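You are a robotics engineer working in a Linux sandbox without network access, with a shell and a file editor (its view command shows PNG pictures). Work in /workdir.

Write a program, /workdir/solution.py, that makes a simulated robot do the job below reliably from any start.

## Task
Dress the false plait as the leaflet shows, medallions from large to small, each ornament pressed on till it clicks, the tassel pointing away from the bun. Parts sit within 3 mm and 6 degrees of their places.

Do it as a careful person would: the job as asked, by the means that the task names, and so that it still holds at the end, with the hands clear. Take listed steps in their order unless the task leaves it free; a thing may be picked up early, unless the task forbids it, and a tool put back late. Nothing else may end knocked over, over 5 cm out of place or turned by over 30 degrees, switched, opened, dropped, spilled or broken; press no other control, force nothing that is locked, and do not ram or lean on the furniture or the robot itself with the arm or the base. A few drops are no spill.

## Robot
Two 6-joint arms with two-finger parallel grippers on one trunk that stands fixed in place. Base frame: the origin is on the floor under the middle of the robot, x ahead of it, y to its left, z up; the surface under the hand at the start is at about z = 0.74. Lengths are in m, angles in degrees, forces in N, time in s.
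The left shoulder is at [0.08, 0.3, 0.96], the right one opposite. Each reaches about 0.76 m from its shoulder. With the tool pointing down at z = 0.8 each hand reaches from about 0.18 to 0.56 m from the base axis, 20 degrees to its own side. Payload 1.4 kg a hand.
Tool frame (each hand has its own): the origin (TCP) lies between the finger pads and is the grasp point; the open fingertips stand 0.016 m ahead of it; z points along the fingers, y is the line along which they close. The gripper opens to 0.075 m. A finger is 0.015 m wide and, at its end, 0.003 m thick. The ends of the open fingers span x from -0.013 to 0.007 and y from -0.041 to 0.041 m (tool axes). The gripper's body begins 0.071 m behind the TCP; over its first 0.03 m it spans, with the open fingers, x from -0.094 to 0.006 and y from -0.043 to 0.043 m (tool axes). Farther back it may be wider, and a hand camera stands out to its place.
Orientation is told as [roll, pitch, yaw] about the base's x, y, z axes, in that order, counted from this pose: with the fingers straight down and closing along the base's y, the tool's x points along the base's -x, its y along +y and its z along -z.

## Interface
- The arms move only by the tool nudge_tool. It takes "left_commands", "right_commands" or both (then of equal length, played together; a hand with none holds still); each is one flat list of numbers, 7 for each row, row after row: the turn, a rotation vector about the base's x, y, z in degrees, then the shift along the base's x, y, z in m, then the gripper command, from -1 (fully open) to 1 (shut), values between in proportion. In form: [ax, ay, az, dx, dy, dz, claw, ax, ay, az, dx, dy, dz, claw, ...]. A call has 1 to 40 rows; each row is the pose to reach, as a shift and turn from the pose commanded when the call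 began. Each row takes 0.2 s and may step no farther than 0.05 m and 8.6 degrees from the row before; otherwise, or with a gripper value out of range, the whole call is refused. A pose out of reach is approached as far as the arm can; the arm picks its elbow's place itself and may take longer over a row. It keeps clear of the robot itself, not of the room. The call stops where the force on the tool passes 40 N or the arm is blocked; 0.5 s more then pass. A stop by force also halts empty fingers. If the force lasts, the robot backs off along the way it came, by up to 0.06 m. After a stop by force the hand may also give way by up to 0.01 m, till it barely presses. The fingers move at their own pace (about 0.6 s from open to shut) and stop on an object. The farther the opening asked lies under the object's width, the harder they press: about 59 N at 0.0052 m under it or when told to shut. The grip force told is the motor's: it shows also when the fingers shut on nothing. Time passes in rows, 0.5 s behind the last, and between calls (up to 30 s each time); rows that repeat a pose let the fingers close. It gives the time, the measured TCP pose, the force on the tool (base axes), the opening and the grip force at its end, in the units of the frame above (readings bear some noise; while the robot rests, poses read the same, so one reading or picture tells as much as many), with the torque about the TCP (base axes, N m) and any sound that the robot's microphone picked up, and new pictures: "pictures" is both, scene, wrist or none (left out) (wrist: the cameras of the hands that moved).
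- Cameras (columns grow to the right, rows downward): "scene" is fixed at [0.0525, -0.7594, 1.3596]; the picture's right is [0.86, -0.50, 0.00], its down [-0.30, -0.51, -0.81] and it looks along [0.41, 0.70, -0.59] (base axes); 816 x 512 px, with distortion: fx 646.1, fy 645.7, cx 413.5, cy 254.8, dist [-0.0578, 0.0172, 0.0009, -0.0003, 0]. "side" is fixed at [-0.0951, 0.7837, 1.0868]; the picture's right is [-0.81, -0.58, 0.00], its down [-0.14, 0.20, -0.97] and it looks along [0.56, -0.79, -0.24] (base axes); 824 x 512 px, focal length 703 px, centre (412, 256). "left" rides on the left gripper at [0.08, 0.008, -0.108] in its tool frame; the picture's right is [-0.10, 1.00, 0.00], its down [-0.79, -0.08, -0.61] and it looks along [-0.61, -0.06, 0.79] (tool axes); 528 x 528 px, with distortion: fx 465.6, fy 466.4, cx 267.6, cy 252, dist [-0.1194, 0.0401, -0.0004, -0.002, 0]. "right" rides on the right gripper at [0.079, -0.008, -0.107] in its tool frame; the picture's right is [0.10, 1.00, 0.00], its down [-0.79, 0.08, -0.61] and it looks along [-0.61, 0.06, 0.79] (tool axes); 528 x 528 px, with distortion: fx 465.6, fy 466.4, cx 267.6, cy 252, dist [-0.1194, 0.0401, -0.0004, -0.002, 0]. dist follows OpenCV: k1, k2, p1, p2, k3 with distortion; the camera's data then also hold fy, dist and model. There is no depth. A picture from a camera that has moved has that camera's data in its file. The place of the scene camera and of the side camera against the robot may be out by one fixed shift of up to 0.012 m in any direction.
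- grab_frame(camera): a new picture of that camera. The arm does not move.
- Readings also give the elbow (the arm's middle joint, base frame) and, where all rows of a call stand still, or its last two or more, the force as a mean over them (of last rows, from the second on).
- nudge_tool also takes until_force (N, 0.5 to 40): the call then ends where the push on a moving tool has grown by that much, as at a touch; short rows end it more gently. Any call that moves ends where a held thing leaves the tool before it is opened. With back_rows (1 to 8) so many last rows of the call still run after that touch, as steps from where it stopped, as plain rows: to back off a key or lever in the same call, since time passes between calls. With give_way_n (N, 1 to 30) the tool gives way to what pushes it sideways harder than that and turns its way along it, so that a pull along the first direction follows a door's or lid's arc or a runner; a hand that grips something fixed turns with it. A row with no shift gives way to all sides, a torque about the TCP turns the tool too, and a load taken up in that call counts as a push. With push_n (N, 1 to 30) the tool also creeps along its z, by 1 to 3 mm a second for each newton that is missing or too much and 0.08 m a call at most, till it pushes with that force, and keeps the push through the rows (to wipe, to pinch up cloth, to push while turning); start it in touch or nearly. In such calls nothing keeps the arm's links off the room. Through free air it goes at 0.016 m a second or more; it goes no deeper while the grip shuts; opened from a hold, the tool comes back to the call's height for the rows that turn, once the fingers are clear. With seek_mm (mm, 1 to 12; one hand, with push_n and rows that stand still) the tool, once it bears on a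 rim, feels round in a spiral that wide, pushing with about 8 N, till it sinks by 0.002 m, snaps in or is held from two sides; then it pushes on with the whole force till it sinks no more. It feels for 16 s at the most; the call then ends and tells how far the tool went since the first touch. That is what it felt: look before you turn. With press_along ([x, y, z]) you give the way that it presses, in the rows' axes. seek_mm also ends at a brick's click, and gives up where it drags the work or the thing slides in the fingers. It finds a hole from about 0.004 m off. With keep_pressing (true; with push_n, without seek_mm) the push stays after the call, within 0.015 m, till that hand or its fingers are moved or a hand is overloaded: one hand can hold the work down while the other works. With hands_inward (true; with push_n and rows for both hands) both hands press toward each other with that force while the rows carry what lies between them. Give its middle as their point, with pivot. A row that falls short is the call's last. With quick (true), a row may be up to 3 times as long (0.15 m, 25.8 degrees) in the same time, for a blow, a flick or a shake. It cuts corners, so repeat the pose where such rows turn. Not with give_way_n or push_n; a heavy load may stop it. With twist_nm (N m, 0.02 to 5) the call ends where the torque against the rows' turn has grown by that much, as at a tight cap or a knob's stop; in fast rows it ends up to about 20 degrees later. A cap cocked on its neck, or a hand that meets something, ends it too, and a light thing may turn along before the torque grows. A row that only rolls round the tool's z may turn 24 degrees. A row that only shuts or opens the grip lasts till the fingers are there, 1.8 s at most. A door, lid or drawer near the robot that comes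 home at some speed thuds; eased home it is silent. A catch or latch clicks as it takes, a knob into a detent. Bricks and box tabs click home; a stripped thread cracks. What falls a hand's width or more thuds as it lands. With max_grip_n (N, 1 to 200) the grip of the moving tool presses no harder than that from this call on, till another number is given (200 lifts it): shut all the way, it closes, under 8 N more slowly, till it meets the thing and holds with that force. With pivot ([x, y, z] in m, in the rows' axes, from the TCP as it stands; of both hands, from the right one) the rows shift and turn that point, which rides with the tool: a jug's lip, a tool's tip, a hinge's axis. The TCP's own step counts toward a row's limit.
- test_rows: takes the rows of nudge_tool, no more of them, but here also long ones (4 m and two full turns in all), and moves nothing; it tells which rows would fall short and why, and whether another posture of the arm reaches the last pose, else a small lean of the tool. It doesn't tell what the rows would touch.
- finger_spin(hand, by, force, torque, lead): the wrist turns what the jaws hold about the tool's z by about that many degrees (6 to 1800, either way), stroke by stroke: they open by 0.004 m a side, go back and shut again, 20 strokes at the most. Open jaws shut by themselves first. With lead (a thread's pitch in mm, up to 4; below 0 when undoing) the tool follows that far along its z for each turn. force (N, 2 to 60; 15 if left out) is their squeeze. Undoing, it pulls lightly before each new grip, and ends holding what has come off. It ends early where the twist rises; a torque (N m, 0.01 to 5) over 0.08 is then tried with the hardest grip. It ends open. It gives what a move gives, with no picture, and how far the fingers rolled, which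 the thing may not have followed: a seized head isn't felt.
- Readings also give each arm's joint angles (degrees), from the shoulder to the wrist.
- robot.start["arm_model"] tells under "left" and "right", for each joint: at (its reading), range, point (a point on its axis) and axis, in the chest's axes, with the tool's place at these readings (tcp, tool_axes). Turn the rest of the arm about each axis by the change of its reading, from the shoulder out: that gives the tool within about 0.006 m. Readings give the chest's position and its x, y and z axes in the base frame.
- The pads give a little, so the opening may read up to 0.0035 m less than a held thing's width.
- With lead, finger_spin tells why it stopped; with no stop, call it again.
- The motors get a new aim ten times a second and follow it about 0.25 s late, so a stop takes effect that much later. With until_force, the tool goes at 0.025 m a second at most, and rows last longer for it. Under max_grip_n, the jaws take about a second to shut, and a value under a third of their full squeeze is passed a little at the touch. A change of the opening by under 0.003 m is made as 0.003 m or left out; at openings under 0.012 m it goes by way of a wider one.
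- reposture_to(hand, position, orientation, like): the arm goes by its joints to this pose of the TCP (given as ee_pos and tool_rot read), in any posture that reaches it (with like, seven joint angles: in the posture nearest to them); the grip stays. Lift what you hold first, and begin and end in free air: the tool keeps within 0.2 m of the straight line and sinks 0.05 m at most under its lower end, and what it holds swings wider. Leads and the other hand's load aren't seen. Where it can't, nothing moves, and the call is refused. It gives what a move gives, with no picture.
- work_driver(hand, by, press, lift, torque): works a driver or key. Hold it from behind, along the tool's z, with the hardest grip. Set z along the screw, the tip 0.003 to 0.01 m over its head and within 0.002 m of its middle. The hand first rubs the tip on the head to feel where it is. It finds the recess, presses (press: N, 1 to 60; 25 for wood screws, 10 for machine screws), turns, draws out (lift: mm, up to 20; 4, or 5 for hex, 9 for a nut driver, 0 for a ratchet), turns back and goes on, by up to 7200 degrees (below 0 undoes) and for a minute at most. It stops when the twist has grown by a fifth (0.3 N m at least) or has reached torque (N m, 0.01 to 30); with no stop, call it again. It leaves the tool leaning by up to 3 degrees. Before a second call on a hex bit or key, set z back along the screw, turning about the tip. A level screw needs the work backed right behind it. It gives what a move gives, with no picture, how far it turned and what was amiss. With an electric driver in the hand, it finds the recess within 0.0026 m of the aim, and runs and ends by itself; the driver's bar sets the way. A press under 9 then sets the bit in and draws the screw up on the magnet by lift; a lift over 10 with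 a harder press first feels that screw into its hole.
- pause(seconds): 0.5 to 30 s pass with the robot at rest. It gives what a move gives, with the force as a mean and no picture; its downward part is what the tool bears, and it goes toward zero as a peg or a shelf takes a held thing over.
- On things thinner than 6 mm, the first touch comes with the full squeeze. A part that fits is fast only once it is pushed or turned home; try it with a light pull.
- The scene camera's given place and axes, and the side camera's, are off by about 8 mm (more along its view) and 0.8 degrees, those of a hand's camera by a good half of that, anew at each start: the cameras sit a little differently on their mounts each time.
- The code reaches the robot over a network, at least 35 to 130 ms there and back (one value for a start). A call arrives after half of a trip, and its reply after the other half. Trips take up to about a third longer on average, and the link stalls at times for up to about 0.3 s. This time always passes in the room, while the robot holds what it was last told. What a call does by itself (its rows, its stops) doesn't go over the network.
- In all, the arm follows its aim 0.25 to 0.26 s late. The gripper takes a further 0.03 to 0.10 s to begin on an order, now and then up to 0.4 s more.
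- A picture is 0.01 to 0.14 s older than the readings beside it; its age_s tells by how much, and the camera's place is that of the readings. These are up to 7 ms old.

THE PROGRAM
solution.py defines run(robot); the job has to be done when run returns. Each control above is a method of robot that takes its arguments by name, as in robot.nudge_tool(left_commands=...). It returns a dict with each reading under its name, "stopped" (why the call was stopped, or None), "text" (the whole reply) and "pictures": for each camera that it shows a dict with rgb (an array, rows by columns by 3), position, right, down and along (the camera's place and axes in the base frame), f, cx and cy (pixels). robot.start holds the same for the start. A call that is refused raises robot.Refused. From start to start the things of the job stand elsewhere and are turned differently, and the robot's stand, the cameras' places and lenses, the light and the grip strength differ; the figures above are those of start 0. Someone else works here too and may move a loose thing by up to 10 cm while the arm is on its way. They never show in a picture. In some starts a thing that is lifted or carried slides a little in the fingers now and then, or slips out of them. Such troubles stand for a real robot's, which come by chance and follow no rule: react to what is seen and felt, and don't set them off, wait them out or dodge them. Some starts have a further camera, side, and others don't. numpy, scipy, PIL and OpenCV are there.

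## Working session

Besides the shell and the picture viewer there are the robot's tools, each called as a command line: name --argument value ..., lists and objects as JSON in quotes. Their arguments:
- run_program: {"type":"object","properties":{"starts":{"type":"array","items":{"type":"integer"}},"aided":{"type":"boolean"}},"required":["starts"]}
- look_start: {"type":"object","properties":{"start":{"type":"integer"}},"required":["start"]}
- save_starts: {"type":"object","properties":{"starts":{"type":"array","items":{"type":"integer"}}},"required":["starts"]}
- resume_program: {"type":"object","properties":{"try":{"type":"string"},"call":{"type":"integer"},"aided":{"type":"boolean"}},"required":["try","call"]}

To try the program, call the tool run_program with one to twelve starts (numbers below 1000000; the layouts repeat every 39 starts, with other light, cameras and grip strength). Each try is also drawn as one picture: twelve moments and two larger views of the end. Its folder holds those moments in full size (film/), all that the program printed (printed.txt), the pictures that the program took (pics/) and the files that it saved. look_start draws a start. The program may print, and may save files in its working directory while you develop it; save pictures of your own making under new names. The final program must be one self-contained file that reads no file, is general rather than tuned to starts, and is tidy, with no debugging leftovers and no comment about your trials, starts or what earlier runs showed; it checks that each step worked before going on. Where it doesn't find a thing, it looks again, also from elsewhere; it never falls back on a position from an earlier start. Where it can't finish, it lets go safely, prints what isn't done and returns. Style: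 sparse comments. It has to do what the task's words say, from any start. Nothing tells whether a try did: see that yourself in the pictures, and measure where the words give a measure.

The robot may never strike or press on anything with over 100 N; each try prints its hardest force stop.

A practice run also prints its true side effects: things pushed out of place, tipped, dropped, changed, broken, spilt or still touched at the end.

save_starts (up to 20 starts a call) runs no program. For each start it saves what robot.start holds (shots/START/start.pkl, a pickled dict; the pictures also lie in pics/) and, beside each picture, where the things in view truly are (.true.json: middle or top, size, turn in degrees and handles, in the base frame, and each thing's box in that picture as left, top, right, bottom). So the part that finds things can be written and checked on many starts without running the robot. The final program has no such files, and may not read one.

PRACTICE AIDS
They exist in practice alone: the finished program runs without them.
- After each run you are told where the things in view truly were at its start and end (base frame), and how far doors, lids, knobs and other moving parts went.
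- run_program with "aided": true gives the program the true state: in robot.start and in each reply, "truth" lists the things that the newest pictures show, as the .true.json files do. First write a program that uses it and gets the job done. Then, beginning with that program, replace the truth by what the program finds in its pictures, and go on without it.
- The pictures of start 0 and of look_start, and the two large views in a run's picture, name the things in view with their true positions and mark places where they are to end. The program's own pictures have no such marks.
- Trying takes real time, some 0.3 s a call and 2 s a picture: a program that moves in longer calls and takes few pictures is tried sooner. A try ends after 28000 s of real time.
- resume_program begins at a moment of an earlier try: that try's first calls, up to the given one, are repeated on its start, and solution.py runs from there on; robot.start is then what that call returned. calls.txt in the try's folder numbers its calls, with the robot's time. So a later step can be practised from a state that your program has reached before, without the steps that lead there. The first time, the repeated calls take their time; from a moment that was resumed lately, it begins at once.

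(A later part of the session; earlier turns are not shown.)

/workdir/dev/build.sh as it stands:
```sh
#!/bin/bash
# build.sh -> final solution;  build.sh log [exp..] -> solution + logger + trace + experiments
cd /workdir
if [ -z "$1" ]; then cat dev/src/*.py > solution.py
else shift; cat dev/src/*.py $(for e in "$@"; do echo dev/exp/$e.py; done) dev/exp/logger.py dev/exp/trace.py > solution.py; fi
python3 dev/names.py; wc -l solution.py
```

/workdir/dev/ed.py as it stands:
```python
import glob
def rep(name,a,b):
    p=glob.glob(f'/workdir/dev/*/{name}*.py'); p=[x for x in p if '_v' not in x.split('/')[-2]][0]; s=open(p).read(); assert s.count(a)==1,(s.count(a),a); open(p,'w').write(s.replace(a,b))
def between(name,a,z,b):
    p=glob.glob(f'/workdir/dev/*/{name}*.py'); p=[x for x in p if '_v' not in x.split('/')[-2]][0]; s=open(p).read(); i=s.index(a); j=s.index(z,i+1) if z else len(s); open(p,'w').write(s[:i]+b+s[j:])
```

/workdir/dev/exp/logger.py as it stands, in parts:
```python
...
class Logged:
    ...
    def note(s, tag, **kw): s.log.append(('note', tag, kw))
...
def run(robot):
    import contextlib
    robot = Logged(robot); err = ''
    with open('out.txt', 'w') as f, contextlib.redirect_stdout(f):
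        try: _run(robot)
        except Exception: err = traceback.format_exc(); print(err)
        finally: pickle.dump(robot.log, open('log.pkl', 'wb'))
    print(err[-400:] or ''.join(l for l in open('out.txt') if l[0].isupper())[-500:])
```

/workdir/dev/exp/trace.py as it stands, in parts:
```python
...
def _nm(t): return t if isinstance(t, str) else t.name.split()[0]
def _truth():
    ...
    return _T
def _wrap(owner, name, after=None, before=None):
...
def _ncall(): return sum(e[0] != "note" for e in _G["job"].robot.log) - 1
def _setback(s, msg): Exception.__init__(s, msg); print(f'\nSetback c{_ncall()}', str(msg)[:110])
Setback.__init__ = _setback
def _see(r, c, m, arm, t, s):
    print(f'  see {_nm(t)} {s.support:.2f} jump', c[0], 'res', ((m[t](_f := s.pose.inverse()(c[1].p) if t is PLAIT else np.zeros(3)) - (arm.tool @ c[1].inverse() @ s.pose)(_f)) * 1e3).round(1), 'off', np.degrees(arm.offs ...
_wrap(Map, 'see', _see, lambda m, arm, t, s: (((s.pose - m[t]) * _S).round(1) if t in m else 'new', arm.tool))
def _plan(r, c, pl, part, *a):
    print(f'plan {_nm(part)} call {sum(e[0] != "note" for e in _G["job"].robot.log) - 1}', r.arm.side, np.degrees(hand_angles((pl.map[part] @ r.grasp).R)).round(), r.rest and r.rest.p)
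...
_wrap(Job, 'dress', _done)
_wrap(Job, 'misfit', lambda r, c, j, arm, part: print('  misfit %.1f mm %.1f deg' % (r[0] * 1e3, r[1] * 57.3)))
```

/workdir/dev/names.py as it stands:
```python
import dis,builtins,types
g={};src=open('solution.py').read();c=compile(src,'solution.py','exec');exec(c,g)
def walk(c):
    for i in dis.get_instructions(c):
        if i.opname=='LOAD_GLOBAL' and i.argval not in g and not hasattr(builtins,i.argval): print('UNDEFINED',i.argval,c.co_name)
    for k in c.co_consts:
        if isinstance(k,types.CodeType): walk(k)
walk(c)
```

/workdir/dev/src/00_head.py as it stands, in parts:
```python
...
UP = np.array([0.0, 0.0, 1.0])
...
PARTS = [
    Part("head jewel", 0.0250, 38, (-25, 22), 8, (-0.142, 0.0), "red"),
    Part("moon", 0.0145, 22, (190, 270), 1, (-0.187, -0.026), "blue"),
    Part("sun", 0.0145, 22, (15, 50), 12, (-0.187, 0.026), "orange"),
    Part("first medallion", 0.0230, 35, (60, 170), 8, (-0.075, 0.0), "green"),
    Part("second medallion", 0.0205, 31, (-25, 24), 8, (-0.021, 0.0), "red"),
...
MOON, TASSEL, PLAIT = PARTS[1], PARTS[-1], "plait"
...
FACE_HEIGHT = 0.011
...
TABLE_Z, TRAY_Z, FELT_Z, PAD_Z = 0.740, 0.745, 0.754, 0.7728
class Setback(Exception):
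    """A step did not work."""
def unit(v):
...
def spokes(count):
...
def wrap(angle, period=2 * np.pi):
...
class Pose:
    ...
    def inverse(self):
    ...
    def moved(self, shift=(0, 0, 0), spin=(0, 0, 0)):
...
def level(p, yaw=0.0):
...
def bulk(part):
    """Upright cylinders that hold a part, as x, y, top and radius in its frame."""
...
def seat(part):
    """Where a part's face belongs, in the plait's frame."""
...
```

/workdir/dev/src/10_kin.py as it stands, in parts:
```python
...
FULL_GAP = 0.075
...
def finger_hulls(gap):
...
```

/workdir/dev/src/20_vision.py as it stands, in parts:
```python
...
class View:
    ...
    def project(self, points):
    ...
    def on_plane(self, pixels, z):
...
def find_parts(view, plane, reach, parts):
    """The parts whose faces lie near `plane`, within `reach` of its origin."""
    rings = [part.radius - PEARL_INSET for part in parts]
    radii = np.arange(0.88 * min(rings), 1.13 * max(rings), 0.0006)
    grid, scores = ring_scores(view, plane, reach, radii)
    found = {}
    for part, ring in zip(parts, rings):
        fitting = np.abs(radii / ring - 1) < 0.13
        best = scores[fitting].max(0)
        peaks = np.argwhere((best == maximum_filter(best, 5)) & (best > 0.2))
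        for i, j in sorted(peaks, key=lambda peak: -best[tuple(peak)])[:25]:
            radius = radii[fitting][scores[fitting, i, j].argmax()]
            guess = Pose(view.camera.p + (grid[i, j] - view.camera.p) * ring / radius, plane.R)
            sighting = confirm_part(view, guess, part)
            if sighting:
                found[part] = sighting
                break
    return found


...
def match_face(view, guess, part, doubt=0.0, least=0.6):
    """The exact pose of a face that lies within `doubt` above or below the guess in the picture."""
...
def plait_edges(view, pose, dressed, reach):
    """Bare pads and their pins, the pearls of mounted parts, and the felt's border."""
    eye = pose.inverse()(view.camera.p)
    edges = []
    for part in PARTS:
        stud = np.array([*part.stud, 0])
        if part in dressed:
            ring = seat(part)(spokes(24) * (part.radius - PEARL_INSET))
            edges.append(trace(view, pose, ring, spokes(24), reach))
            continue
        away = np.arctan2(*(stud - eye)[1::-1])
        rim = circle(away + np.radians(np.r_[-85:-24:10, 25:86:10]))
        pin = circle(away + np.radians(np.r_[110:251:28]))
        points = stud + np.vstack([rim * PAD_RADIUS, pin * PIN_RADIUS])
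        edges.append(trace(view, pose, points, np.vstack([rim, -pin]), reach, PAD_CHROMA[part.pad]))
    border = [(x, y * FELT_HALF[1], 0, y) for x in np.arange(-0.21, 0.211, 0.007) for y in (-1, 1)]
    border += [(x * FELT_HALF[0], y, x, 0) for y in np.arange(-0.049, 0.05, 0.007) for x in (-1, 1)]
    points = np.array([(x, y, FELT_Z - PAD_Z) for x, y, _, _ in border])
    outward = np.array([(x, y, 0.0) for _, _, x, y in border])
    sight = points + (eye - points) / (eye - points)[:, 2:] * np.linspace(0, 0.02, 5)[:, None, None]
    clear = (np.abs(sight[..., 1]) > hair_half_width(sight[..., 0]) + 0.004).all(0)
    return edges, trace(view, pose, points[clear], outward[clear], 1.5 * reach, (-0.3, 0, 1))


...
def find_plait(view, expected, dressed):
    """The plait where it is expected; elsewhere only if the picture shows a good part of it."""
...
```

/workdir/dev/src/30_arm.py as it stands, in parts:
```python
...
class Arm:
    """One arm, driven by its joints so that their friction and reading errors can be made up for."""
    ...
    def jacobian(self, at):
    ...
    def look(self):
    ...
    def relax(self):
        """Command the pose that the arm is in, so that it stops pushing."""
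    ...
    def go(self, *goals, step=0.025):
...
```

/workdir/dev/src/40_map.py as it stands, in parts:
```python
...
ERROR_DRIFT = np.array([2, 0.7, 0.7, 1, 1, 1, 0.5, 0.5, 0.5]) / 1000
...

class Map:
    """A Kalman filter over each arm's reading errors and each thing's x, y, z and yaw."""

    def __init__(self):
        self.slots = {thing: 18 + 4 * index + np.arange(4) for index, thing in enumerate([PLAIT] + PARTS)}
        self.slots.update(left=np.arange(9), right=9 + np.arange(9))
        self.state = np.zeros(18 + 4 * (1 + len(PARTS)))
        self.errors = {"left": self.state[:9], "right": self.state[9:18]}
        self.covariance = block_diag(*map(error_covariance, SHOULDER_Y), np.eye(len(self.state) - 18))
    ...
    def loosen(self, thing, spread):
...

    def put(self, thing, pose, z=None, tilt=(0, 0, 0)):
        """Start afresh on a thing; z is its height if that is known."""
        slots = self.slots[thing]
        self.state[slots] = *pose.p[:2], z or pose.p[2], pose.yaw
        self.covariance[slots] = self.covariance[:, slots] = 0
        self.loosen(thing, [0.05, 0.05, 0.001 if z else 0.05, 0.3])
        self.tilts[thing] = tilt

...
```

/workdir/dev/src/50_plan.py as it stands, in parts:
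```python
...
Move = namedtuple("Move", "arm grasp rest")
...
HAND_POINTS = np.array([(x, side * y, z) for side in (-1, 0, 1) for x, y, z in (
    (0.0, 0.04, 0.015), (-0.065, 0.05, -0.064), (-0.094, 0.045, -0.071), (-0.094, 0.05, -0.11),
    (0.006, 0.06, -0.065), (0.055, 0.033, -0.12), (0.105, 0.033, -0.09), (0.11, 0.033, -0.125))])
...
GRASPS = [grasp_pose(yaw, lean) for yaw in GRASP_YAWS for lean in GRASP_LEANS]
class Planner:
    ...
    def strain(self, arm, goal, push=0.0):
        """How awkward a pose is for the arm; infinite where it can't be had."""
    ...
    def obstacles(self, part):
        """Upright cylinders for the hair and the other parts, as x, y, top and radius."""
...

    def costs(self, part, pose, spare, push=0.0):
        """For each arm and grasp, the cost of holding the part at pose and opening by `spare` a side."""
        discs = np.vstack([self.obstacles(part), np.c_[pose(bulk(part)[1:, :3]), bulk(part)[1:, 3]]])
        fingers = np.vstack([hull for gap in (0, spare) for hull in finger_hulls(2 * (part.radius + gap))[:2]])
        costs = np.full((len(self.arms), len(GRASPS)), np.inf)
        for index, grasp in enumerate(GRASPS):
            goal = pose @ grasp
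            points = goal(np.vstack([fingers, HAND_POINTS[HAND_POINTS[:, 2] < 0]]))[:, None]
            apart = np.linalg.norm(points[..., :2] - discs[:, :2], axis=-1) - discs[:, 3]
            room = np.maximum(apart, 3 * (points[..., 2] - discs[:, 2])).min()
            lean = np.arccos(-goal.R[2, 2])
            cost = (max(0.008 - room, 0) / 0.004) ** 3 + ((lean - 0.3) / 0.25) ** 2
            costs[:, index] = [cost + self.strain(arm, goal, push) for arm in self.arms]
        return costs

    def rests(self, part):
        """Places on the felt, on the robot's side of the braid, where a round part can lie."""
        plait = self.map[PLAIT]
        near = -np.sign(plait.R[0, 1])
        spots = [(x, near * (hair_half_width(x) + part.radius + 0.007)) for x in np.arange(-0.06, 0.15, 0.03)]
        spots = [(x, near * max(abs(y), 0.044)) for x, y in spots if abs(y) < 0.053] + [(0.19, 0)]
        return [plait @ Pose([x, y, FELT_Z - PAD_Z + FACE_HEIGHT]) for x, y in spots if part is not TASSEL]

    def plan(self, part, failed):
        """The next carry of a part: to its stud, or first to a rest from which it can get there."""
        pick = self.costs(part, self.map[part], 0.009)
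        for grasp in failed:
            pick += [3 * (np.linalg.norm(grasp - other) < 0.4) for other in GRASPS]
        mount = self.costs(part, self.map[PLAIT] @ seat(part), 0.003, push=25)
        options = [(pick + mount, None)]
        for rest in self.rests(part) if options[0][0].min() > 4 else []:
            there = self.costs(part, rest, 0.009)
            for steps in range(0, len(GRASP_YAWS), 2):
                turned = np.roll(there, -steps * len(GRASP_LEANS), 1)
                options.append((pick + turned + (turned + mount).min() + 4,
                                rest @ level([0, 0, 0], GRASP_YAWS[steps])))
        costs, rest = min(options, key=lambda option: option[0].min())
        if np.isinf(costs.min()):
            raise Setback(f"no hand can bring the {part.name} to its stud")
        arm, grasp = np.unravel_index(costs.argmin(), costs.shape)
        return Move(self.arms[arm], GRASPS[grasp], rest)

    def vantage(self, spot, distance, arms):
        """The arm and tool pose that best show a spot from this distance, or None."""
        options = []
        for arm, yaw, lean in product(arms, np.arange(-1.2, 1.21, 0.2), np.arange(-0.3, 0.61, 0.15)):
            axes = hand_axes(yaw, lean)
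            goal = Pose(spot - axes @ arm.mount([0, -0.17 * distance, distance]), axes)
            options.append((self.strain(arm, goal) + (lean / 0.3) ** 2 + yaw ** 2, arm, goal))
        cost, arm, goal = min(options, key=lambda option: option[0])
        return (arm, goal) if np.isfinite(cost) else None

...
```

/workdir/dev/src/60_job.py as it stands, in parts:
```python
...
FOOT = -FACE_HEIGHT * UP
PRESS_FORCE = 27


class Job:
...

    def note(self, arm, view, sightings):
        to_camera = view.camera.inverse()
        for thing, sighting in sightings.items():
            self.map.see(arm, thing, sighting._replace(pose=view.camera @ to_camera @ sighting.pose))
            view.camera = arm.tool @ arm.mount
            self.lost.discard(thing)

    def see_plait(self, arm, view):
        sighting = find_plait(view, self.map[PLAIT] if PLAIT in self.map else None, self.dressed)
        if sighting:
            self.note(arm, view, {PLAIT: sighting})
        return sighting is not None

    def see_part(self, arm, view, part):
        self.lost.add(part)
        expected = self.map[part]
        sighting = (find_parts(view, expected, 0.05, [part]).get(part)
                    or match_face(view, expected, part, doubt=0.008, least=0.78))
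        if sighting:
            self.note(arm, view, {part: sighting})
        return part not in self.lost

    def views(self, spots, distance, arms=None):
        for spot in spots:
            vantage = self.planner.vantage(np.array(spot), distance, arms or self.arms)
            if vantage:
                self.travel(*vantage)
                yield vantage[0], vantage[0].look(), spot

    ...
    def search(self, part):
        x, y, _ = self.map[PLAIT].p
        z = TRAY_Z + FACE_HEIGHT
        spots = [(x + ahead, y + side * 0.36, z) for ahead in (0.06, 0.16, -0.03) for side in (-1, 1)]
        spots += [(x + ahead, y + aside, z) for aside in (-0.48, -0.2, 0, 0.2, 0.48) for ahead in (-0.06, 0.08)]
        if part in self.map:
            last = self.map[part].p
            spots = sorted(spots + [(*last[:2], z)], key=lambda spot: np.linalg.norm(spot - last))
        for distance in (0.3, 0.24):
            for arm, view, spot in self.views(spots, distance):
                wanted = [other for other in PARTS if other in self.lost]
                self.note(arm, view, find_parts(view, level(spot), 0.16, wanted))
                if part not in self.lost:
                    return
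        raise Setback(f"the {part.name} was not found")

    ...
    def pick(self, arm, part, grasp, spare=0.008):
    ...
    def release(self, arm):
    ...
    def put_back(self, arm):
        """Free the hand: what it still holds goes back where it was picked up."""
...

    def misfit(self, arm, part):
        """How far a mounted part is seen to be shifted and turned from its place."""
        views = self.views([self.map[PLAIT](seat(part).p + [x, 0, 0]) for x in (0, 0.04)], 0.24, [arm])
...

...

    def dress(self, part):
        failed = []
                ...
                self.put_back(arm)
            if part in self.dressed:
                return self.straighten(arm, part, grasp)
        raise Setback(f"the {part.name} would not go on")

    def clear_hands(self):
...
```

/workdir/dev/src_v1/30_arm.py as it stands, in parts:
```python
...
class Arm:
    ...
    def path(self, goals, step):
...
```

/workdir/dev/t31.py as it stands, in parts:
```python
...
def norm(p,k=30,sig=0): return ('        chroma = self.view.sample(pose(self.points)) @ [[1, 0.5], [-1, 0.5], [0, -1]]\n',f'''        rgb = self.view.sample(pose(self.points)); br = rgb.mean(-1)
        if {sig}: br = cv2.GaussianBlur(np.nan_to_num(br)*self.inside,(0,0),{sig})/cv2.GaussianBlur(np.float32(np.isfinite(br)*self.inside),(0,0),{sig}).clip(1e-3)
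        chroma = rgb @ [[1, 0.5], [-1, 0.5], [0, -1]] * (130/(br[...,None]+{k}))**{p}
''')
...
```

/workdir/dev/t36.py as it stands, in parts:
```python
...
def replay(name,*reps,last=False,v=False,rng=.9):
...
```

View /workdir/dev/a.png

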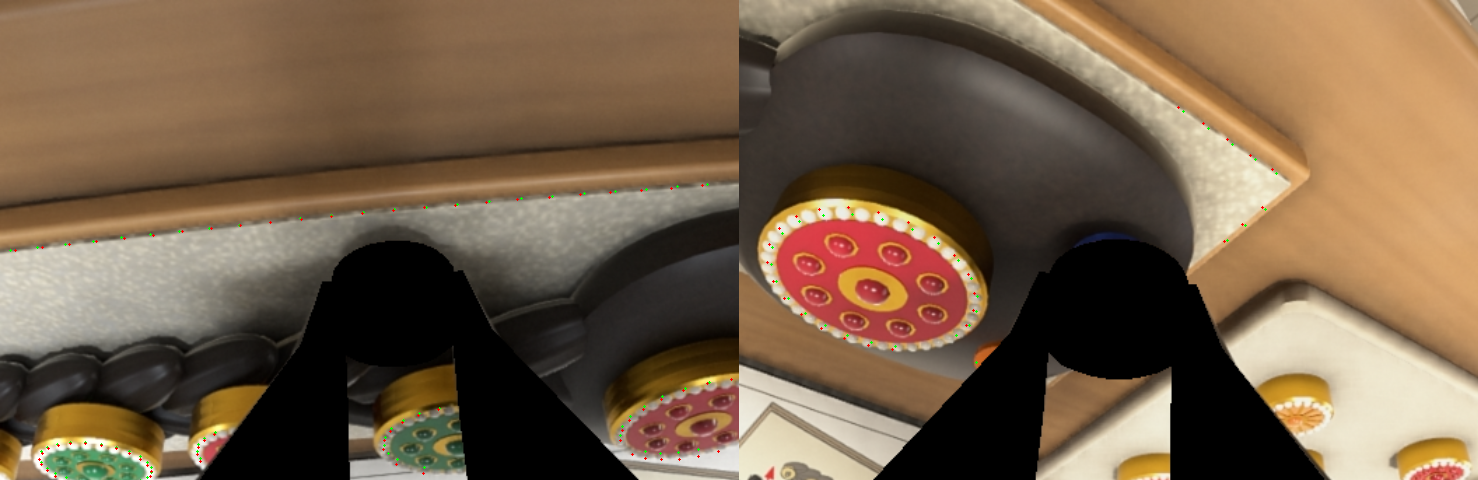

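```bash
cd /workdir/dev; python3 - <<'E'
from ed import *
between('40','    def put(self',None,'''    def put(self, thing, pose, tilt=(0, 0, 0)):
        """Start afresh on a thing. The plait's known height anchors all others."""
        slots = self.slots[thing]
        self.state[slots] = *pose.p[:2], PAD_Z if thing is PLAIT else pose.p[2], pose.yaw
        self.covariance[slots] = self.covariance[:, slots] = 0
        self.loosen(thing, [0.05, 0.05, 0.001 if thing is PLAIT else 0.05, 0.3])
        self.tilts[thing] = tilt

    def see(self, arm, thing, sighting):
        """Take in a sighting; gives False if it can't be right."""
        pose = sighting.pose
        if thing is not PLAIT:
            change = self[thing if thing in self else PLAIT].yaw - pose.yaw
            pose = pose @ level([0, 0, 0], change - wrap(change, 2 * np.pi / thing.folds))
        travel = np.abs(arm.q - self.last_joints.get(arm.side, arm.q)).max()
        self.last_joints[arm.side] = arm.q
        self.loosen(arm.side, ERROR_DRIFT * (1 + 2 * travel))

        noise = sighting_noise(arm.tool @ arm.mount, thing, sighting)
        H = np.zeros((6, len(self.state)))
        H[:, self.slots[arm.side]] = np.c_[arm.jacobian(pose.p), np.eye(6, 3)]
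        H[[0, 1, 2, 5], self.slots[thing]] = -1
        spread = H @ self.covariance @ H.T + noise
        tilt = (pose - level(pose.p, pose.yaw))[3:]
        if tilt[:2] @ np.linalg.solve(spread[3:5, 3:5], tilt[:2]) > 25:
            if thing is not PLAIT:
                self.put(thing, pose, tilt)
            return thing is not PLAIT
        if thing not in self or (self[thing] - pose) @ np.linalg.solve(spread, self[thing] - pose) > 35:
            self.put(thing, pose)
        self.tilts[thing] = (0, 0, 0)
        gain = self.covariance @ H.T @ np.linalg.inv(H @ self.covariance @ H.T + noise)
        self.state += gain @ (self[thing] - pose)
        self.covariance -= gain @ H @ self.covariance
        self.covariance = (self.covariance + self.covariance.T) / 2
        return True
''')
rep('40','class Map:','''def sighting_noise(camera, thing, sighting):
    """The fit's own covariance and the camera's errors, which grow with the range."""
    pose = sighting.pose
    ray = camera.R @ [0, -0.25, 1] if thing is PLAIT else pose.p - camera.p
    ray *= (pose.p[2] - camera.p[2]) / ray[2]
    doubt = ray @ ray * (0.3 if thing is PLAIT else 1)
    noise = np.diag([0.0001 + 0.008 * ray @ ray] * 3 + [0.003 + 0.3 * doubt] * 3) ** 2
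    noise[:3, :3] += np.outer(unit(ray), unit(ray)) * (0.1 * doubt) ** 2
    lever = np.eye(6)
    lever[:3, 3:] = np.cross(pose.p - camera.p - ray, np.eye(3))
    return sighting.covariance * (6 if thing is PLAIT else 1) + lever @ noise @ lever.T


class Map:''')
E
cd ..; cat > dev/t38.py <<'E'
import sys;sys.path.insert(0,'dev')
from t36 import *
for z in (1,4,9,16): replay('c%g'%z,('(6 if thing is PLAIT else 1)',f'({z} if thing is PLAIT else 1)'),last=True)
replay('p3',('(6 if thing is PLAIT else 1)',f'(6 if thing is PLAIT else 3)'),last=True)
replay('p6',('(6 if thing is PLAIT else 1)',f'6'),last=True)
E
python3 dev/t38.py
```

```text
c1         click med [0.01 0.14 0.4 ] sd [0.9  0.67 0.8 ] mad [0.76 0.67 0.81] bring1P:2.57 bring2P:1.46 bring3P:0.85 held:1.55 misfit1P:1.02 pick1:3.88 pick2:1.56 views1P:1.93 views2P:5.88
c4         click med [0.01 0.14 0.39] sd [0.9  0.66 0.8 ] mad [0.76 0.67 0.8 ] bring1P:2.55 bring2P:1.45 bring3P:0.85 held:1.55 misfit1P:1.01 pick1:3.85 pick2:1.55 views1P:1.92 views2P:5.88
c9         click med [0.01 0.15 0.37] sd [0.89 0.65 0.79] mad [0.78 0.67 0.79] bring1P:2.53 bring2P:1.45 bring3P:0.84 held:1.55 misfit1P:1.00 pick1:3.83 pick2:1.55 views1P:1.91 views2P:5.90
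c16        click med [0.02 0.16 0.35] sd [0.89 0.65 0.79] mad [0.79 0.63 0.76] bring1P:2.52 bring2P:1.44 bring3P:0.84 held:1.55 misfit1P:1.00 pick1:3.82 pick2:1.54 views1P:1.91 views2P:5.93
p3         click med [0.06 0.13 0.36] sd [0.9  0.66 0.8 ] mad [0.75 0.66 0.84] bring1P:2.54 bring2P:1.45 bring3P:0.85 held:1.56 misfit1P:1.01 pick1:3.83 pick2:1.57 views1P:1.91 views2P:5.89
p6         click med [0.08 0.13 0.35] sd [0.9  0.66 0.8 ] mad [0.75 0.67 0.82] bring1P:2.55 bring2P:1.46 bring3P:0.85 held:1.57 misfit1P:1.01 pick1:3.82 pick2:1.59 views1P:1.91 views2P:5.89
```

```bash
cd /workdir/dev; python3 - <<'E'
from ed import *
rep('40','sighting.covariance * (6 if thing is PLAIT else 1)','9 * sighting.covariance')
rep('20','''            if sighting:
                found[part] = sighting
''','''            if sighting and -0.1 < (sighting.pose.p - plane.p)[2] / (view.camera.p - plane.p)[2] < 0.15:
                found[part] = sighting
''')
between('60','    def note(self','    def views(','''    def note(self, arm, view, sightings):
        """Put the sightings on the map, and correct the view's camera with it."""
        to_camera, noted = view.camera.inverse(), False
        for thing, sighting in sightings.items():
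            if sighting and self.map.see(arm, thing, sighting._replace(pose=view.camera @ to_camera @ sighting.pose)):
                view.camera, noted = arm.tool @ arm.mount, True
                self.lost.discard(thing)
        return noted

    def see_plait(self, arm, view):
        expected = self.map[PLAIT] if PLAIT in self.map else None
        return self.note(arm, view, {PLAIT: find_plait(view, expected, self.dressed)})

    def see_part(self, arm, view, part):
        self.lost.add(part)
        sighting = (find_parts(view, self.map[part], 0.05, [part]).get(part)
                    or match_face(view, self.map[part], part, doubt=0.008, least=0.78))
        return self.note(arm, view, {part: sighting})

''')
rep('60','''            last = self.map[part].p
            spots = sorted(spots + [(*last[:2], z)], key=lambda spot: np.linalg.norm(spot - last))
''','''            last = np.array([*self.map[part].p[:2], z])
            spots = [last + [0, aside, 0] for aside in (0, -0.08, 0.08)] + spots
''')
between('60','    def misfit(self','    def dress(','''    def misfits(self, arm, parts):
        """The parts not seen in place, each with the shifts and twists that the views gave."""
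        misfits = {part: [] for part in parts}
        spots = (self.map[PLAIT](seat(part).p + [x, 0, 0])
                 for part in parts for x in (0.03, -0.03) if part in misfits)
        for arm, view, _ in chain([(arm, arm.look(), None)], self.views(spots, 0.22)):
            for part in list(misfits) if self.see_plait(arm, view) else []:
                self.map.put(part, self.map[part])
                if self.see_part(arm, view, part):
                    pose, place = self.map[part], self.map[PLAIT] @ seat(part)
                    shift = np.linalg.norm(view.on_plane(view.project(pose.p), place.p[2]) - place.p)
                    twist = wrap(pose.yaw - place.yaw, 2 * np.pi / part.folds)
                    misfits[part].append((shift, twist))
                    if shift < MOST_SHIFT and abs(twist) < MOST_TWIST:
                        del misfits[part]
        return misfits

    def straighten(self, arm, parts):
        """Turn mounted parts on their studs till they sit straight; gives those that don't."""
        failed = []
        for _ in range(4):
            parts = self.misfits(arm, parts)
            twists = {part: np.median(seen, 0)[1] for part, seen in parts.items() if seen}
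            twists = {part: twist for part, twist in twists.items() if abs(twist) > MOST_TWIST}
            if not twists:
                break
            for part, twist in twists.items():
                with suppress(Setback):
                    arm, grasp, _ = self.planner.plan_turn(part, -twist, failed)
                    failed.append(grasp)
                    self.pick(arm, part, grasp, spare=0.004)
                    failed.pop()
                    arm.go(self.map[part].moved(spin=-twist * UP) @ arm.hold.inverse())
                if arm.load:
                    self.release(arm)
        return list(parts)

''')
rep('60','''            if part in self.dressed:
                return self.straighten(arm, part, grasp)
''','''            if part in self.dressed:
                self.straighten(arm, [part])
                return arm
''')
rep('60','''        for part in PARTS:
            job.dress(part)
''','''        for part in PARTS:
            arm = job.dress(part)
        for part in job.straighten(arm, PARTS):
            print(f"The {part.name} clicked, but was not seen to sit straight on its stud.")
''')
rep('60','PRESS_FORCE = 27\n','PRESS_FORCE = 27\nMOST_SHIFT, MOST_TWIST = 0.003, np.radians(3)\n')
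between('50','    def costs(self','    def rests','''    def costs(self, part, pose, spare, push=0.0, failed=()):
        """For each arm and grasp, the cost of holding the part at pose and opening by `spare` a side."""
        discs = np.vstack([self.obstacles(part), np.c_[pose(bulk(part)[1:, :3]), bulk(part)[1:, 3]]])
        fingers = np.vstack([hull for gap in (0, spare) for hull in finger_hulls(2 * (part.radius + gap))[:2]])
        floor = pose(spokes(16) * part.radius - FACE_HEIGHT * UP)[:, 2].min()
        costs = np.full((len(self.arms), len(GRASPS)), np.inf)
        for index, grasp in enumerate(GRASPS):
            goal = pose @ grasp
            points = goal(np.vstack([fingers, HAND_POINTS[HAND_POINTS[:, 2] < 0]]))[:, None]
            apart = np.linalg.norm(points[..., :2] - discs[:, :2], axis=-1) - discs[:, 3]
            room = np.maximum(apart, 3 * (points[..., 2] - discs[:, 2])).min()
            room = min(room, 4 * (points[..., 2].min() - floor))
            lean = np.arccos(-goal.R[2, 2])
            cost = (max(0.008 - room, 0) / 0.004) ** 3 + ((lean - 0.3) / 0.25) ** 2
            cost += sum(3 for other in failed if np.linalg.norm(grasp - other) < 0.4)
            costs[:, index] = [cost + self.strain(arm, goal, push) for arm in self.arms]
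        return costs

    def cheapest(self, part, options):
        costs, rest = min(options, key=lambda option: option[0].min())
        if np.isinf(costs.min()):
            raise Setback(f"no hand can bring the {part.name} into place")
        arm, grasp = np.unravel_index(costs.argmin(), costs.shape)
        return Move(self.arms[arm], GRASPS[grasp], rest)

''')
rep('50','''        pick = self.costs(part, self.map[part], 0.009)
        for grasp in failed:
            pick += [3 * (np.linalg.norm(grasp - other) < 0.4) for other in GRASPS]
''','''        pick = self.costs(part, self.map[part], 0.009, failed=failed)
''')
between('50','''        costs, rest = min(options, key=lambda option: option[0].min())
        if np.isinf(costs.min()):
            raise Setback(f"no hand can bring the {part.name} to its stud")''','    def vantage','''        return self.cheapest(part, options)

    def plan_turn(self, part, angle, failed):
        before, after = (self.costs(part, self.map[part].moved(spin=by * UP), 0.004, failed=failed) for by in (0, angle))
        return self.cheapest(part, [(before + after, None)])

''')
between('trace',"_wrap(Job, 'misfit'",None,'''_wrap(Job, 'misfits', lambda r, c, *a: r and print('Misfits', {_nm(p): (np.reshape(x, (-1, 2)) * [1e3, 57.3]).round(1).tolist() for p, x in r.items()}))
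''')
rep('trace','''def _see(r, c, m, arm, t, s):
''','''def _see(r, c, m, arm, t, s):
    if not r: return print('\\nRejected plait')
''')
E
cat > exp/e9.py <<'E'

# ---- experiment: drop each part once during its carry
_rng = None; _drop = {}
_bring0, _send0, _dress0, _take0 = Job.bring, Arm.send, Job.dress, Arm.take
def _take1(arm, part, pose):
    global _rng
    _take0(arm, part, pose)
    _rng = _rng or np.random.default_rng(int(abs(arm.robot.start['left_ee_pos'][0] + arm.robot.start['right_ee_pos'][1]) * 1e5))
    if part not in _drop: _drop[part] = int(_rng.integers(6, 42))
def _send1(arm, aims, **k):
    part = arm.load
    if part and _drop.get(part, -1) >= 0:
        n = _drop[part]; _drop[part] -= len(aims)
        if n < len(aims):
            nudge = arm.robot.nudge_tool
            def f(**kw):
                rows = np.reshape(kw[arm.side + '_commands'], (-1, 7))[:n + 3]; rows[min(n, len(rows) - 1):, 6] = 1 - 2 * (arm.gap + .012) / FULL_GAP
                return nudge(**{arm.side + '_commands': rows.ravel().tolist()})
            arm.robot.nudge_tool = f
            _send0(arm, aims[:n + 3]); del arm.robot.nudge_tool
            arm.opening = arm.gap; arm.relax(); r = arm.robot.grab_frame(camera='scene'); _G['n'] += 1; T = _truth()
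            print('\nDrop', _nm(part), n, (T['plait'].inverse()(T[part].p)[:2] * 1e3).round().astype(int), T[part].raw['foot_top_z'][0], 'tilt', T[part].raw['tilt'], 'c%d' % _ncall())
            return 'x'
    return _send0(arm, aims, **k)
def _dress1(job, part):
    try: return _dress0(job, part)
    except Setback: job.put_back(job.arms[0]); job.put_back(job.arms[1]); return job.arms[0]
_search0 = Job.search
def _search1(job, part):
    if part in _drop and _truth()[part].raw['tilt'] > 60: raise Setback('skip')
    _search0(job, part)
Arm.send, Job.dress, Arm.take, Job.search = _send1, _dress1, _take1, _search1
E
sed -i "s/def _setback(s, msg): Exception.__init__(s, msg); print/def _setback(s, msg): Exception.__init__(s, msg); msg == 'x' or print/" exp/trace.py; sed -i 's/\[-500:\])/[-700:])/' exp/logger.py
./build.sh log e9
```

```text
1420 solution.py
```

run_program --starts '[100,101,102,103,104,105]' --aided true

```text
start 100: the program ran to its end; ended at 1132 s after 589 calls; force stops 0; side effects: fp disc5 on the floor; picture: runs/022_start100/film.png
truly, at the start (base frame, m): false plait middle [0.309, -0.038, 0.759], turned -85.0 degrees; large head jewel middle [0.439, -0.438, 0.75], turned -79.0 degrees; sun ornament middle [0.333, 0.267, 0.75], turned -86.0 degrees; moon ornament middle [0.337, -0.371, 0.75], turned -79.0 degrees; large medallion middle [0.413, 0.36, 0.75], turned -86.0 degrees; large medallion middle [0.42, 0.275, 0.75], turned -86.0 degrees; medium medallion middle [0.428, -0.354, 0.75], turned -79.0 degrees; small medallion middle [0.326, 0.357, 0.75], turned -86.0 degrees; small medallion middle [0.371, 0.315, 0.75], turned -86.0 degrees; plait tassel middle [0.359, -0.446, 0.754], turned -79.0 degrees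; jewellery tray middle [0.392, -0.406, 0.745], turned -79.0 degrees; jewellery tray middle [0.374, 0.315, 0.745], turned -86.0 degrees; school bottle middle [0.268, -0.68, 0.813], turned -90.0 degrees; drinking spout middle [0.118, -0.63, 0.755], turned 90.0 degrees; screw lid middle [0.173, -0.695, 0.761], turned 90.0 degrees; plait leaflet middle [0.52, -0.062, 0.873], turned -93.0 degrees
truly, at the end (base frame, m): false plait middle [0.309, -0.038, 0.759], turned -85.0 degrees; large head jewel middle [0.297, 0.103, 0.779], turned -85.0 degrees; sun ornament middle [0.319, 0.15, 0.779], turned -85.0 degrees; moon ornament middle [0.267, 0.146, 0.779], turned -85.0 degrees; large medallion middle [0.303, 0.037, 0.779], turned -85.0 degrees; large medallion middle [0.384, 0.171, 0.745], turned -22.0 degrees; medium medallion middle [0.234, -0.145, 0.745], turned -46.0 degrees; small medallion middle [0.315, -0.11, 0.779], turned -85.0 degrees; small medallion middle [-0.699, -2.955, 0.013], turned 60.0 degrees; plait tassel middle [0.324, -0.207, 0.782], turned -85.0 degrees; jewellery tray middle [0.374, 0.315, 0.745], turned -86.0 degrees; jewellery tray middle [0.392, -0.406, 0.745], turned -79.0 degrees; folded uniform t-shirt middle [0.14, 0.605, 0.771], turned -89.0 degrees; school bottle middle [0.268, -0.68, 0.813], turned -90.0 degrees; folded uniform t-shirt middle [0.143, 0.609, 0.75], turned -91.0 degrees; drinking spout middle [0.118, -0.63, 0.755], turned 90.0 degrees
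93 c434
Setback c436 skip
Drop tassel 0 [148   1] 0.774 tilt 0 c459
Misfits {'second': [], 'third': [[123.7, -5.8]], 'fifth': [[39.9, 0.4]]}
Setback c523 the fingers did not close on the third medallion
Misfits {'second': [], 'third': [[91.8, -5.6]], 'fifth': []}
Setback c553 the fingers did not close on the third medallion
Misfits {'second': [], 'third': [[127.7, -5.8]], 'fifth': []}
Setback c574 a pose was out of reach
Misfits {'second': [], 'third': [], 'fifth': []}
The second medallion clicked, but was not seen to sit straight on its stud.
The third medallion clicked, but was not seen to sit straight on its stud.
The fifth medallion clicked, but was not seen to sit straight on its stud.

start 101: the program ran to its end; ended at 802 s after 475 calls; force stops 0; side effects: none; picture: runs/022_start101/film.png
truly, at the start (base frame, m): false plait middle [0.415, -0.011, 0.759], turned -91.0 degrees; large head jewel middle [0.477, -0.396, 0.75], turned -79.0 degrees; sun ornament middle [0.485, 0.316, 0.75], turned -96.0 degrees; moon ornament middle [0.376, -0.329, 0.75], turned -79.0 degrees; large medallion middle [0.581, 0.392, 0.75], turned -96.0 degrees; large medallion middle [0.572, 0.308, 0.75], turned -96.0 degrees; medium medallion middle [0.466, -0.312, 0.75], turned -79.0 degrees; small medallion middle [0.495, 0.405, 0.75], turned -96.0 degrees; small medallion middle [0.532, 0.356, 0.75], turned -96.0 degrees; plait tassel middle [0.397, -0.404, 0.754], turned -79.0 degrees; jewellery tray middle [0.535, 0.355, 0.745], turned -96.0 degrees; jewellery tray middle [0.431, -0.364, 0.745], turned -79.0 degrees; school bottle middle [0.368, -0.63, 0.813], turned -90.0 degrees; dust cap middle [0.168, -0.655, 0.764], turned 90.0 degrees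; plait leaflet middle [0.64, 0.002, 0.873], turned -89.0 degrees; bottle boot middle [0.258, -0.76, 0.753], turned -90.0 degrees
truly, at the end (base frame, m): false plait middle [0.415, -0.01, 0.759], turned -91.0 degrees; large head jewel middle [0.417, 0.132, 0.779], turned -91.0 degrees; sun ornament middle [0.444, 0.176, 0.779], turned -92.0 degrees; moon ornament middle [0.392, 0.177, 0.779], turned -91.0 degrees; large medallion middle [0.416, 0.065, 0.779], turned -91.0 degrees; large medallion middle [0.415, 0.011, 0.779], turned -91.0 degrees; medium medallion middle [0.414, -0.038, 0.779], turned -91.0 degrees; small medallion middle [0.463, 0.096, 0.766], turned -39.0 degrees; small medallion middle [0.413, -0.121, 0.779], turned -91.0 degrees; plait tassel middle [0.411, -0.179, 0.782], turned -92.0 degrees; jewellery tray middle [0.431, -0.364, 0.745], turned -79.0 degrees; jewellery tray middle [0.534, 0.355, 0.745], turned -97.0 degrees; folded uniform t-shirt middle [0.24, 0.655, 0.771], turned -89.0 degrees; folded uniform t-shirt middle [0.243, 0.659, 0.75], turned -91.0 degrees; dust cap middle [0.168, -0.655, 0.764], turned 90.0 degrees; bottle boot middle [0.258, -0.76, 0.753], turned -90.0 degrees
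Drop head 8 [313  51] 0.756 tilt 0 c28
Drop moon 16 [ 47 -40] 0.754 tilt 0 c74
Drop sun 9 [-251   34] 0.74 tilt 0 c128
Drop first 13 [-244   29] 0.74 tilt 0 c187
Setback c206 the fingers did not close on the first medallion
Drop second 18 [-71  -3] 0.784 tilt 0 c252
Drop third 6 [298  58] 0.745 tilt 0 c295
Drop fourth 19 [-106   47] 0.752 tilt 150 c349
Setback c351 skip
Drop fifth 12 [-235   42] 0.74 tilt 0 c363
Setback c381 the fingers did not close on the fifth medallion
Drop tassel 12 [272 -21] 0.743 tilt 8 c431
Misfits {'fourth': []}
The fourth medallion clicked, but was not seen to sit straight on its stud.

start 102: the program ran to its end; ended at 905 s after 499 calls; force stops 0; side effects: none; picture: runs/022_start102/film.png
truly, at the start (base frame, m): false plait middle [0.415, -0.063, 0.759], turned -94.0 degrees; large head jewel middle [0.553, -0.443, 0.75], turned -82.0 degrees; sun ornament middle [0.427, 0.266, 0.75], turned -94.0 degrees; moon ornament middle [0.455, -0.37, 0.75], turned -82.0 degrees; large medallion middle [0.519, 0.347, 0.75], turned -94.0 degrees; large medallion middle [0.515, 0.262, 0.75], turned -94.0 degrees; medium medallion middle [0.546, -0.358, 0.75], turned -82.0 degrees; small medallion middle [0.433, 0.355, 0.75], turned -94.0 degrees; small medallion middle [0.472, 0.308, 0.75], turned -94.0 degrees; plait tassel middle [0.473, -0.447, 0.754], turned -82.0 degrees; folded uniform t-shirt middle [0.24, 0.605, 0.771], turned -89.0 degrees; drinking spout middle [0.218, -0.63, 0.755], turned 90.0 degrees; school bottle middle [0.368, -0.68, 0.813], turned -90.0 degrees; jewellery tray middle [0.508, -0.408, 0.745], turned -82.0 degrees; screw lid middle [0.273, -0.695, 0.761], turned 90.0 degrees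; dust cap middle [0.168, -0.705, 0.764], turned 90.0 degrees
truly, at the end (base frame, m): false plait middle [0.415, -0.064, 0.759], turned -94.0 degrees; large head jewel middle [0.424, 0.078, 0.779], turned -94.0 degrees; sun ornament middle [0.453, 0.121, 0.779], turned -94.0 degrees; moon ornament middle [0.402, 0.125, 0.779], turned -94.0 degrees; large medallion middle [0.42, 0.011, 0.779], turned -94.0 degrees; large medallion middle [0.416, -0.043, 0.779], turned -94.0 degrees; medium medallion middle [0.505, -0.198, 0.745], turned -97.0 degrees; small medallion middle [0.341, -0.13, 0.753], turned -85.0 degrees; small medallion middle [0.359, -0.153, 0.759], turned -127.0 degrees; plait tassel middle [0.404, -0.232, 0.782], turned -93.0 degrees; jewellery tray middle [0.475, 0.308, 0.745], turned -94.0 degrees; folded uniform t-shirt middle [0.24, 0.605, 0.771], turned -89.0 degrees; jewellery tray middle [0.508, -0.408, 0.745], turned -82.0 degrees; drinking spout middle [0.218, -0.63, 0.755], turned 90.0 degrees; school bottle middle [0.368, -0.68, 0.813], turned -90.0 degrees; screw lid middle [0.273, -0.695, 0.761], turned 90.0 degrees
754 tilt 180 c369
Setback c371 skip
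Drop tassel 0 [148   0] 0.774 tilt 0 c392
Setback c406 stopped in row 9 (right hand): the held thing left the tool; the commanded pose is now the measured one
Setback c442 the tassel has moved
Setback c446 the tassel is not where it was
Setback c450 the tassel has moved
Setback c452 the tassel has moved
Misfits {'third': [[100.0, -3.2], [115.7, -3.1], [108.8, -2.9], [114.2, -2.7], [126.0, -2.9]], 'fourth': [], 'fifth': [[6.4, -0.6]]}
The third medallion clicked, but was not seen to sit straight on its stud.
The fourth medallion clicked, but was not seen to sit straight on its stud.
The fifth medallion clicked, but was not seen to sit straight on its stud.

start 103: the program ran to its end; ended at 946 s after 534 calls; force stops 0; side effects: none; picture: runs/022_start103/film.png
truly, at the start (base frame, m): false plait middle [0.329, -0.06, 0.759], turned -84.0 degrees; large head jewel middle [0.458, -0.458, 0.75], turned -89.0 degrees; sun ornament middle [0.324, 0.28, 0.75], turned -91.0 degrees; moon ornament middle [0.37, -0.375, 0.75], turned -89.0 degrees; large medallion middle [0.413, 0.365, 0.75], turned -91.0 degrees; large medallion middle [0.412, 0.28, 0.75], turned -91.0 degrees; medium medallion middle [0.462, -0.373, 0.75], turned -89.0 degrees; small medallion middle [0.326, 0.37, 0.75], turned -91.0 degrees; small medallion middle [0.367, 0.324, 0.75], turned -91.0 degrees; plait tassel middle [0.378, -0.453, 0.754], turned -89.0 degrees; jewellery tray middle [0.417, -0.419, 0.745], turned -89.0 degrees; jewellery tray middle [0.37, 0.324, 0.745], turned -91.0 degrees; school bottle middle [0.268, -0.68, 0.813], turned -90.0 degrees; screw lid middle [0.173, -0.695, 0.761], turned 90.0 degrees; plait leaflet middle [0.531, -0.033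, 0.873], turned -89.0 degrees; dust cap middle [0.068, -0.705, 0.764], turned 90.0 degrees
truly, at the end (base frame, m): false plait middle [0.329, -0.06, 0.759], turned -84.0 degrees; large head jewel middle [0.314, 0.081, 0.779], turned -84.0 degrees; sun ornament middle [0.335, 0.129, 0.779], turned -85.0 degrees; moon ornament middle [0.283, 0.123, 0.779], turned -84.0 degrees; large medallion middle [0.321, 0.015, 0.779], turned -129.0 degrees; large medallion middle [0.327, -0.039, 0.779], turned -84.0 degrees; medium medallion middle [0.332, -0.088, 0.779], turned -39.0 degrees; small medallion middle [0.337, -0.132, 0.779], turned -84.0 degrees; small medallion middle [0.341, -0.17, 0.779], turned -174.0 degrees; plait tassel middle [0.347, -0.228, 0.782], turned -84.0 degrees; jewellery tray middle [0.367, 0.32, 0.745], turned -93.0 degrees; jewellery tray middle [0.417, -0.419, 0.745], turned -89.0 degrees; folded uniform t-shirt middle [0.14, 0.605, 0.771], turned -89.0 degrees; school bottle middle [0.268, -0.68, 0.813], turned -90.0 degrees; folded uniform t-shirt middle [0.143, 0.609, 0.75], turned -91.0 degrees; screw lid middle [0.173, -0.695, 0.761], turned 90.0 degrees
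Drop head 28 [-130  -20] 0.768 tilt 12 c30
Drop moon 29 [-165  -39] 0.771 tilt 0 c76
Drop sun 7 [-306   22] 0.745 tilt 15 c135
Drop first 9 [-67 -50] 0.754 tilt 0 c185
Drop second 1 [-31 -28] 0.752 tilt 31 c230
Setback c240 the second medallion has moved
Setback c276 the third medallion is not where it was
Drop third 18 [ 141 -120] 0.74 tilt 0 c292
Drop fourth 18 [-91  -1] 0.784 tilt 0 c343
Drop fifth 10 [-272   49] 0.74 tilt 0 c394
Setback c413 the fingers did not close on the fifth medallion
No click [ 2.  -3.   5.6] False 8
Drop tassel 6 [150   0] 0.774 tilt 2 c495

start 104: the program ran to its end; ended at 1186 s after 625 calls; force stops 0; side effects: none; picture: runs/022_start104/film.png
truly, at the start (base frame, m): false plait middle [0.504, -0.062, 0.759], turned -90.0 degrees; large head jewel middle [0.613, -0.436, 0.75], turned -90.0 degrees; sun ornament middle [0.472, 0.275, 0.75], turned -96.0 degrees; moon ornament middle [0.526, -0.352, 0.75], turned -90.0 degrees; large medallion middle [0.568, 0.352, 0.75], turned -96.0 degrees; large medallion middle [0.56, 0.267, 0.75], turned -96.0 degrees; medium medallion middle [0.618, -0.351, 0.75], turned -90.0 degrees; small medallion middle [0.481, 0.364, 0.75], turned -96.0 degrees; small medallion middle [0.519, 0.315, 0.75], turned -96.0 degrees; plait tassel middle [0.533, -0.43, 0.754], turned -90.0 degrees; folded uniform t-shirt middle [0.29, 0.605, 0.771], turned -89.0 degrees; folded uniform t-shirt middle [0.293, 0.609, 0.75], turned -91.0 degrees; drinking spout middle [0.268, -0.63, 0.755], turned 90.0 degrees; school bottle middle [0.418, -0.68, 0.813], turned -90.0 degrees; screw lid middle [0.323, -0.695, 0.761], turned 90.0 degrees; dust cap middle [0.218, -0.705, 0.764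], turned 90.0 degrees
truly, at the end (base frame, m): false plait middle [0.504, -0.062, 0.759], turned -90.0 degrees; large head jewel middle [0.553, -0.072, 0.759], turned -90.0 degrees; sun ornament middle [0.53, 0.125, 0.779], turned -90.0 degrees; moon ornament middle [0.478, 0.125, 0.779], turned -90.0 degrees; large medallion middle [0.414, 0.004, 0.745], turned -98.0 degrees; large medallion middle [0.504, -0.041, 0.779], turned -90.0 degrees; medium medallion middle [0.504, -0.09, 0.779], turned -90.0 degrees; small medallion middle [0.503, -0.134, 0.779], turned -90.0 degrees; small medallion middle [0.403, -0.037, 0.745], turned -90.0 degrees; plait tassel middle [0.503, -0.231, 0.782], turned -90.0 degrees; folded uniform t-shirt middle [0.29, 0.605, 0.771], turned -89.0 degrees; folded uniform t-shirt middle [0.293, 0.609, 0.75], turned -91.0 degrees; jewellery tray middle [0.522, 0.315, 0.745], turned -96.0 degrees; drinking spout middle [0.268, -0.63, 0.755], turned 90.0 degrees; jewellery tray middle [0.573, -0.397, 0.745], turned -90.0 degrees; school bottle middle [0.418, -0.68, 0.813], turned -90.0 degrees
is not where it was
Drop third 10 [206  39] 0.754 tilt 0 c349
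No click [8.9 3.2 5.7] False 9
Drop fourth 9 [-338  -39] 0.745 tilt 0 c431
Drop fifth 21 [ -25 -101] 0.74 tilt 180 c518
Setback c520 skip
Drop tassel 6 [160  31] 0.754 tilt 0 c536
Misfits {'head': [[142.0, 11.2], [154.7, 11.3], [143.0, 11.4], [168.1, 11.7], [164.3, 11.4]], 'first': [], 'fifth': []}
Misfits {'head': [[157.3, -0.2], [141.2, -0.1], [153.6, -0.5], [142.3, 0.2], [166.9, 0.1]], 'first': [], 'fifth': []}
The head jewel clicked, but was not seen to sit straight on its stud.
The first medallion clicked, but was not seen to sit straight on its stud.
The fifth medallion clicked, but was not seen to sit straight on its stud.

start 105: the program ran to its end; ended at 1035 s after 529 calls; force stops 0; side effects: none; picture: runs/022_start105/film.png
truly, at the start (base frame, m): false plait middle [0.385, 0.012, 0.759], turned -85.0 degrees; large head jewel middle [0.433, -0.399, 0.75], turned -85.0 degrees; sun ornament middle [0.433, 0.325, 0.75], turned -90.0 degrees; moon ornament middle [0.338, -0.322, 0.75], turned -85.0 degrees; large medallion middle [0.52, 0.412, 0.75], turned -90.0 degrees; large medallion middle [0.521, 0.327, 0.75], turned -90.0 degrees; medium medallion middle [0.43, -0.314, 0.75], turned -85.0 degrees; small medallion middle [0.433, 0.415, 0.75], turned -90.0 degrees; small medallion middle [0.475, 0.37, 0.75], turned -90.0 degrees; plait tassel middle [0.353, -0.4, 0.754], turned -85.0 degrees; jewellery tray middle [0.389, -0.363, 0.745], turned -85.0 degrees; folded uniform t-shirt middle [0.19, 0.655, 0.771], turned -89.0 degrees; folded uniform t-shirt middle [0.193, 0.659, 0.75], turned -91.0 degrees; school bottle middle [0.318, -0.63, 0.813], turned -90.0 degrees; jewellery tray middle [0.478, 0.37, 0.745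], turned -90.0 degrees; bottle leaflet middle [0.517, -0.76, 0.873], turned -90.0 degrees
truly, at the end (base frame, m): false plait middle [0.386, 0.012, 0.759], turned -85.0 degrees; large head jewel middle [0.319, -0.134, 0.753], turned -78.0 degrees; sun ornament middle [0.395, 0.201, 0.779], turned -84.0 degrees; moon ornament middle [0.271, 0.182, 0.745], turned -145.0 degrees; large medallion middle [0.379, 0.087, 0.779], turned -84.0 degrees; large medallion middle [0.302, 0.048, 0.761], turned -86.0 degrees; medium medallion middle [0.389, -0.015, 0.779], turned -85.0 degrees; small medallion middle [0.393, -0.059, 0.779], turned -85.0 degrees; small medallion middle [0.45, 0.157, 0.745], turned -105.0 degrees; plait tassel middle [0.402, -0.156, 0.782], turned -85.0 degrees; jewellery tray middle [0.389, -0.363, 0.745], turned -85.0 degrees; jewellery tray middle [0.478, 0.37, 0.745], turned -90.0 degrees; school bottle middle [0.318, -0.63, 0.813], turned -90.0 degrees; folded uniform t-shirt middle [0.19, 0.655, 0.771], turned -89.0 degrees; folded uniform t-shirt middle [0.193, 0.659, 0.75], turned -91.0 degrees
 fifth medallion is not where it was
Misfits {'head': [], 'moon': [], 'second': [], 'fifth': [[235.8, -6.4]]}
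Setback c485 the fifth medallion is not where it was
Misfits {'head': [], 'moon': [], 'second': [], 'fifth': [[235.9, -6.8]]}
Setback c506 the fifth medallion is not where it was
Misfits {'head': [], 'moon': [], 'second': [], 'fifth': [[235.7, -7.3]]}
Setback c528 the fifth medallion is not where it was
The head jewel clicked, but was not seen to sit straight on its stud.
The moon clicked, but was not seen to sit straight on its stud.
The second medallion clicked, but was not seen to sit straight on its stud.
The fifth medallion clicked, but was not seen to sit straight on its stud.
```

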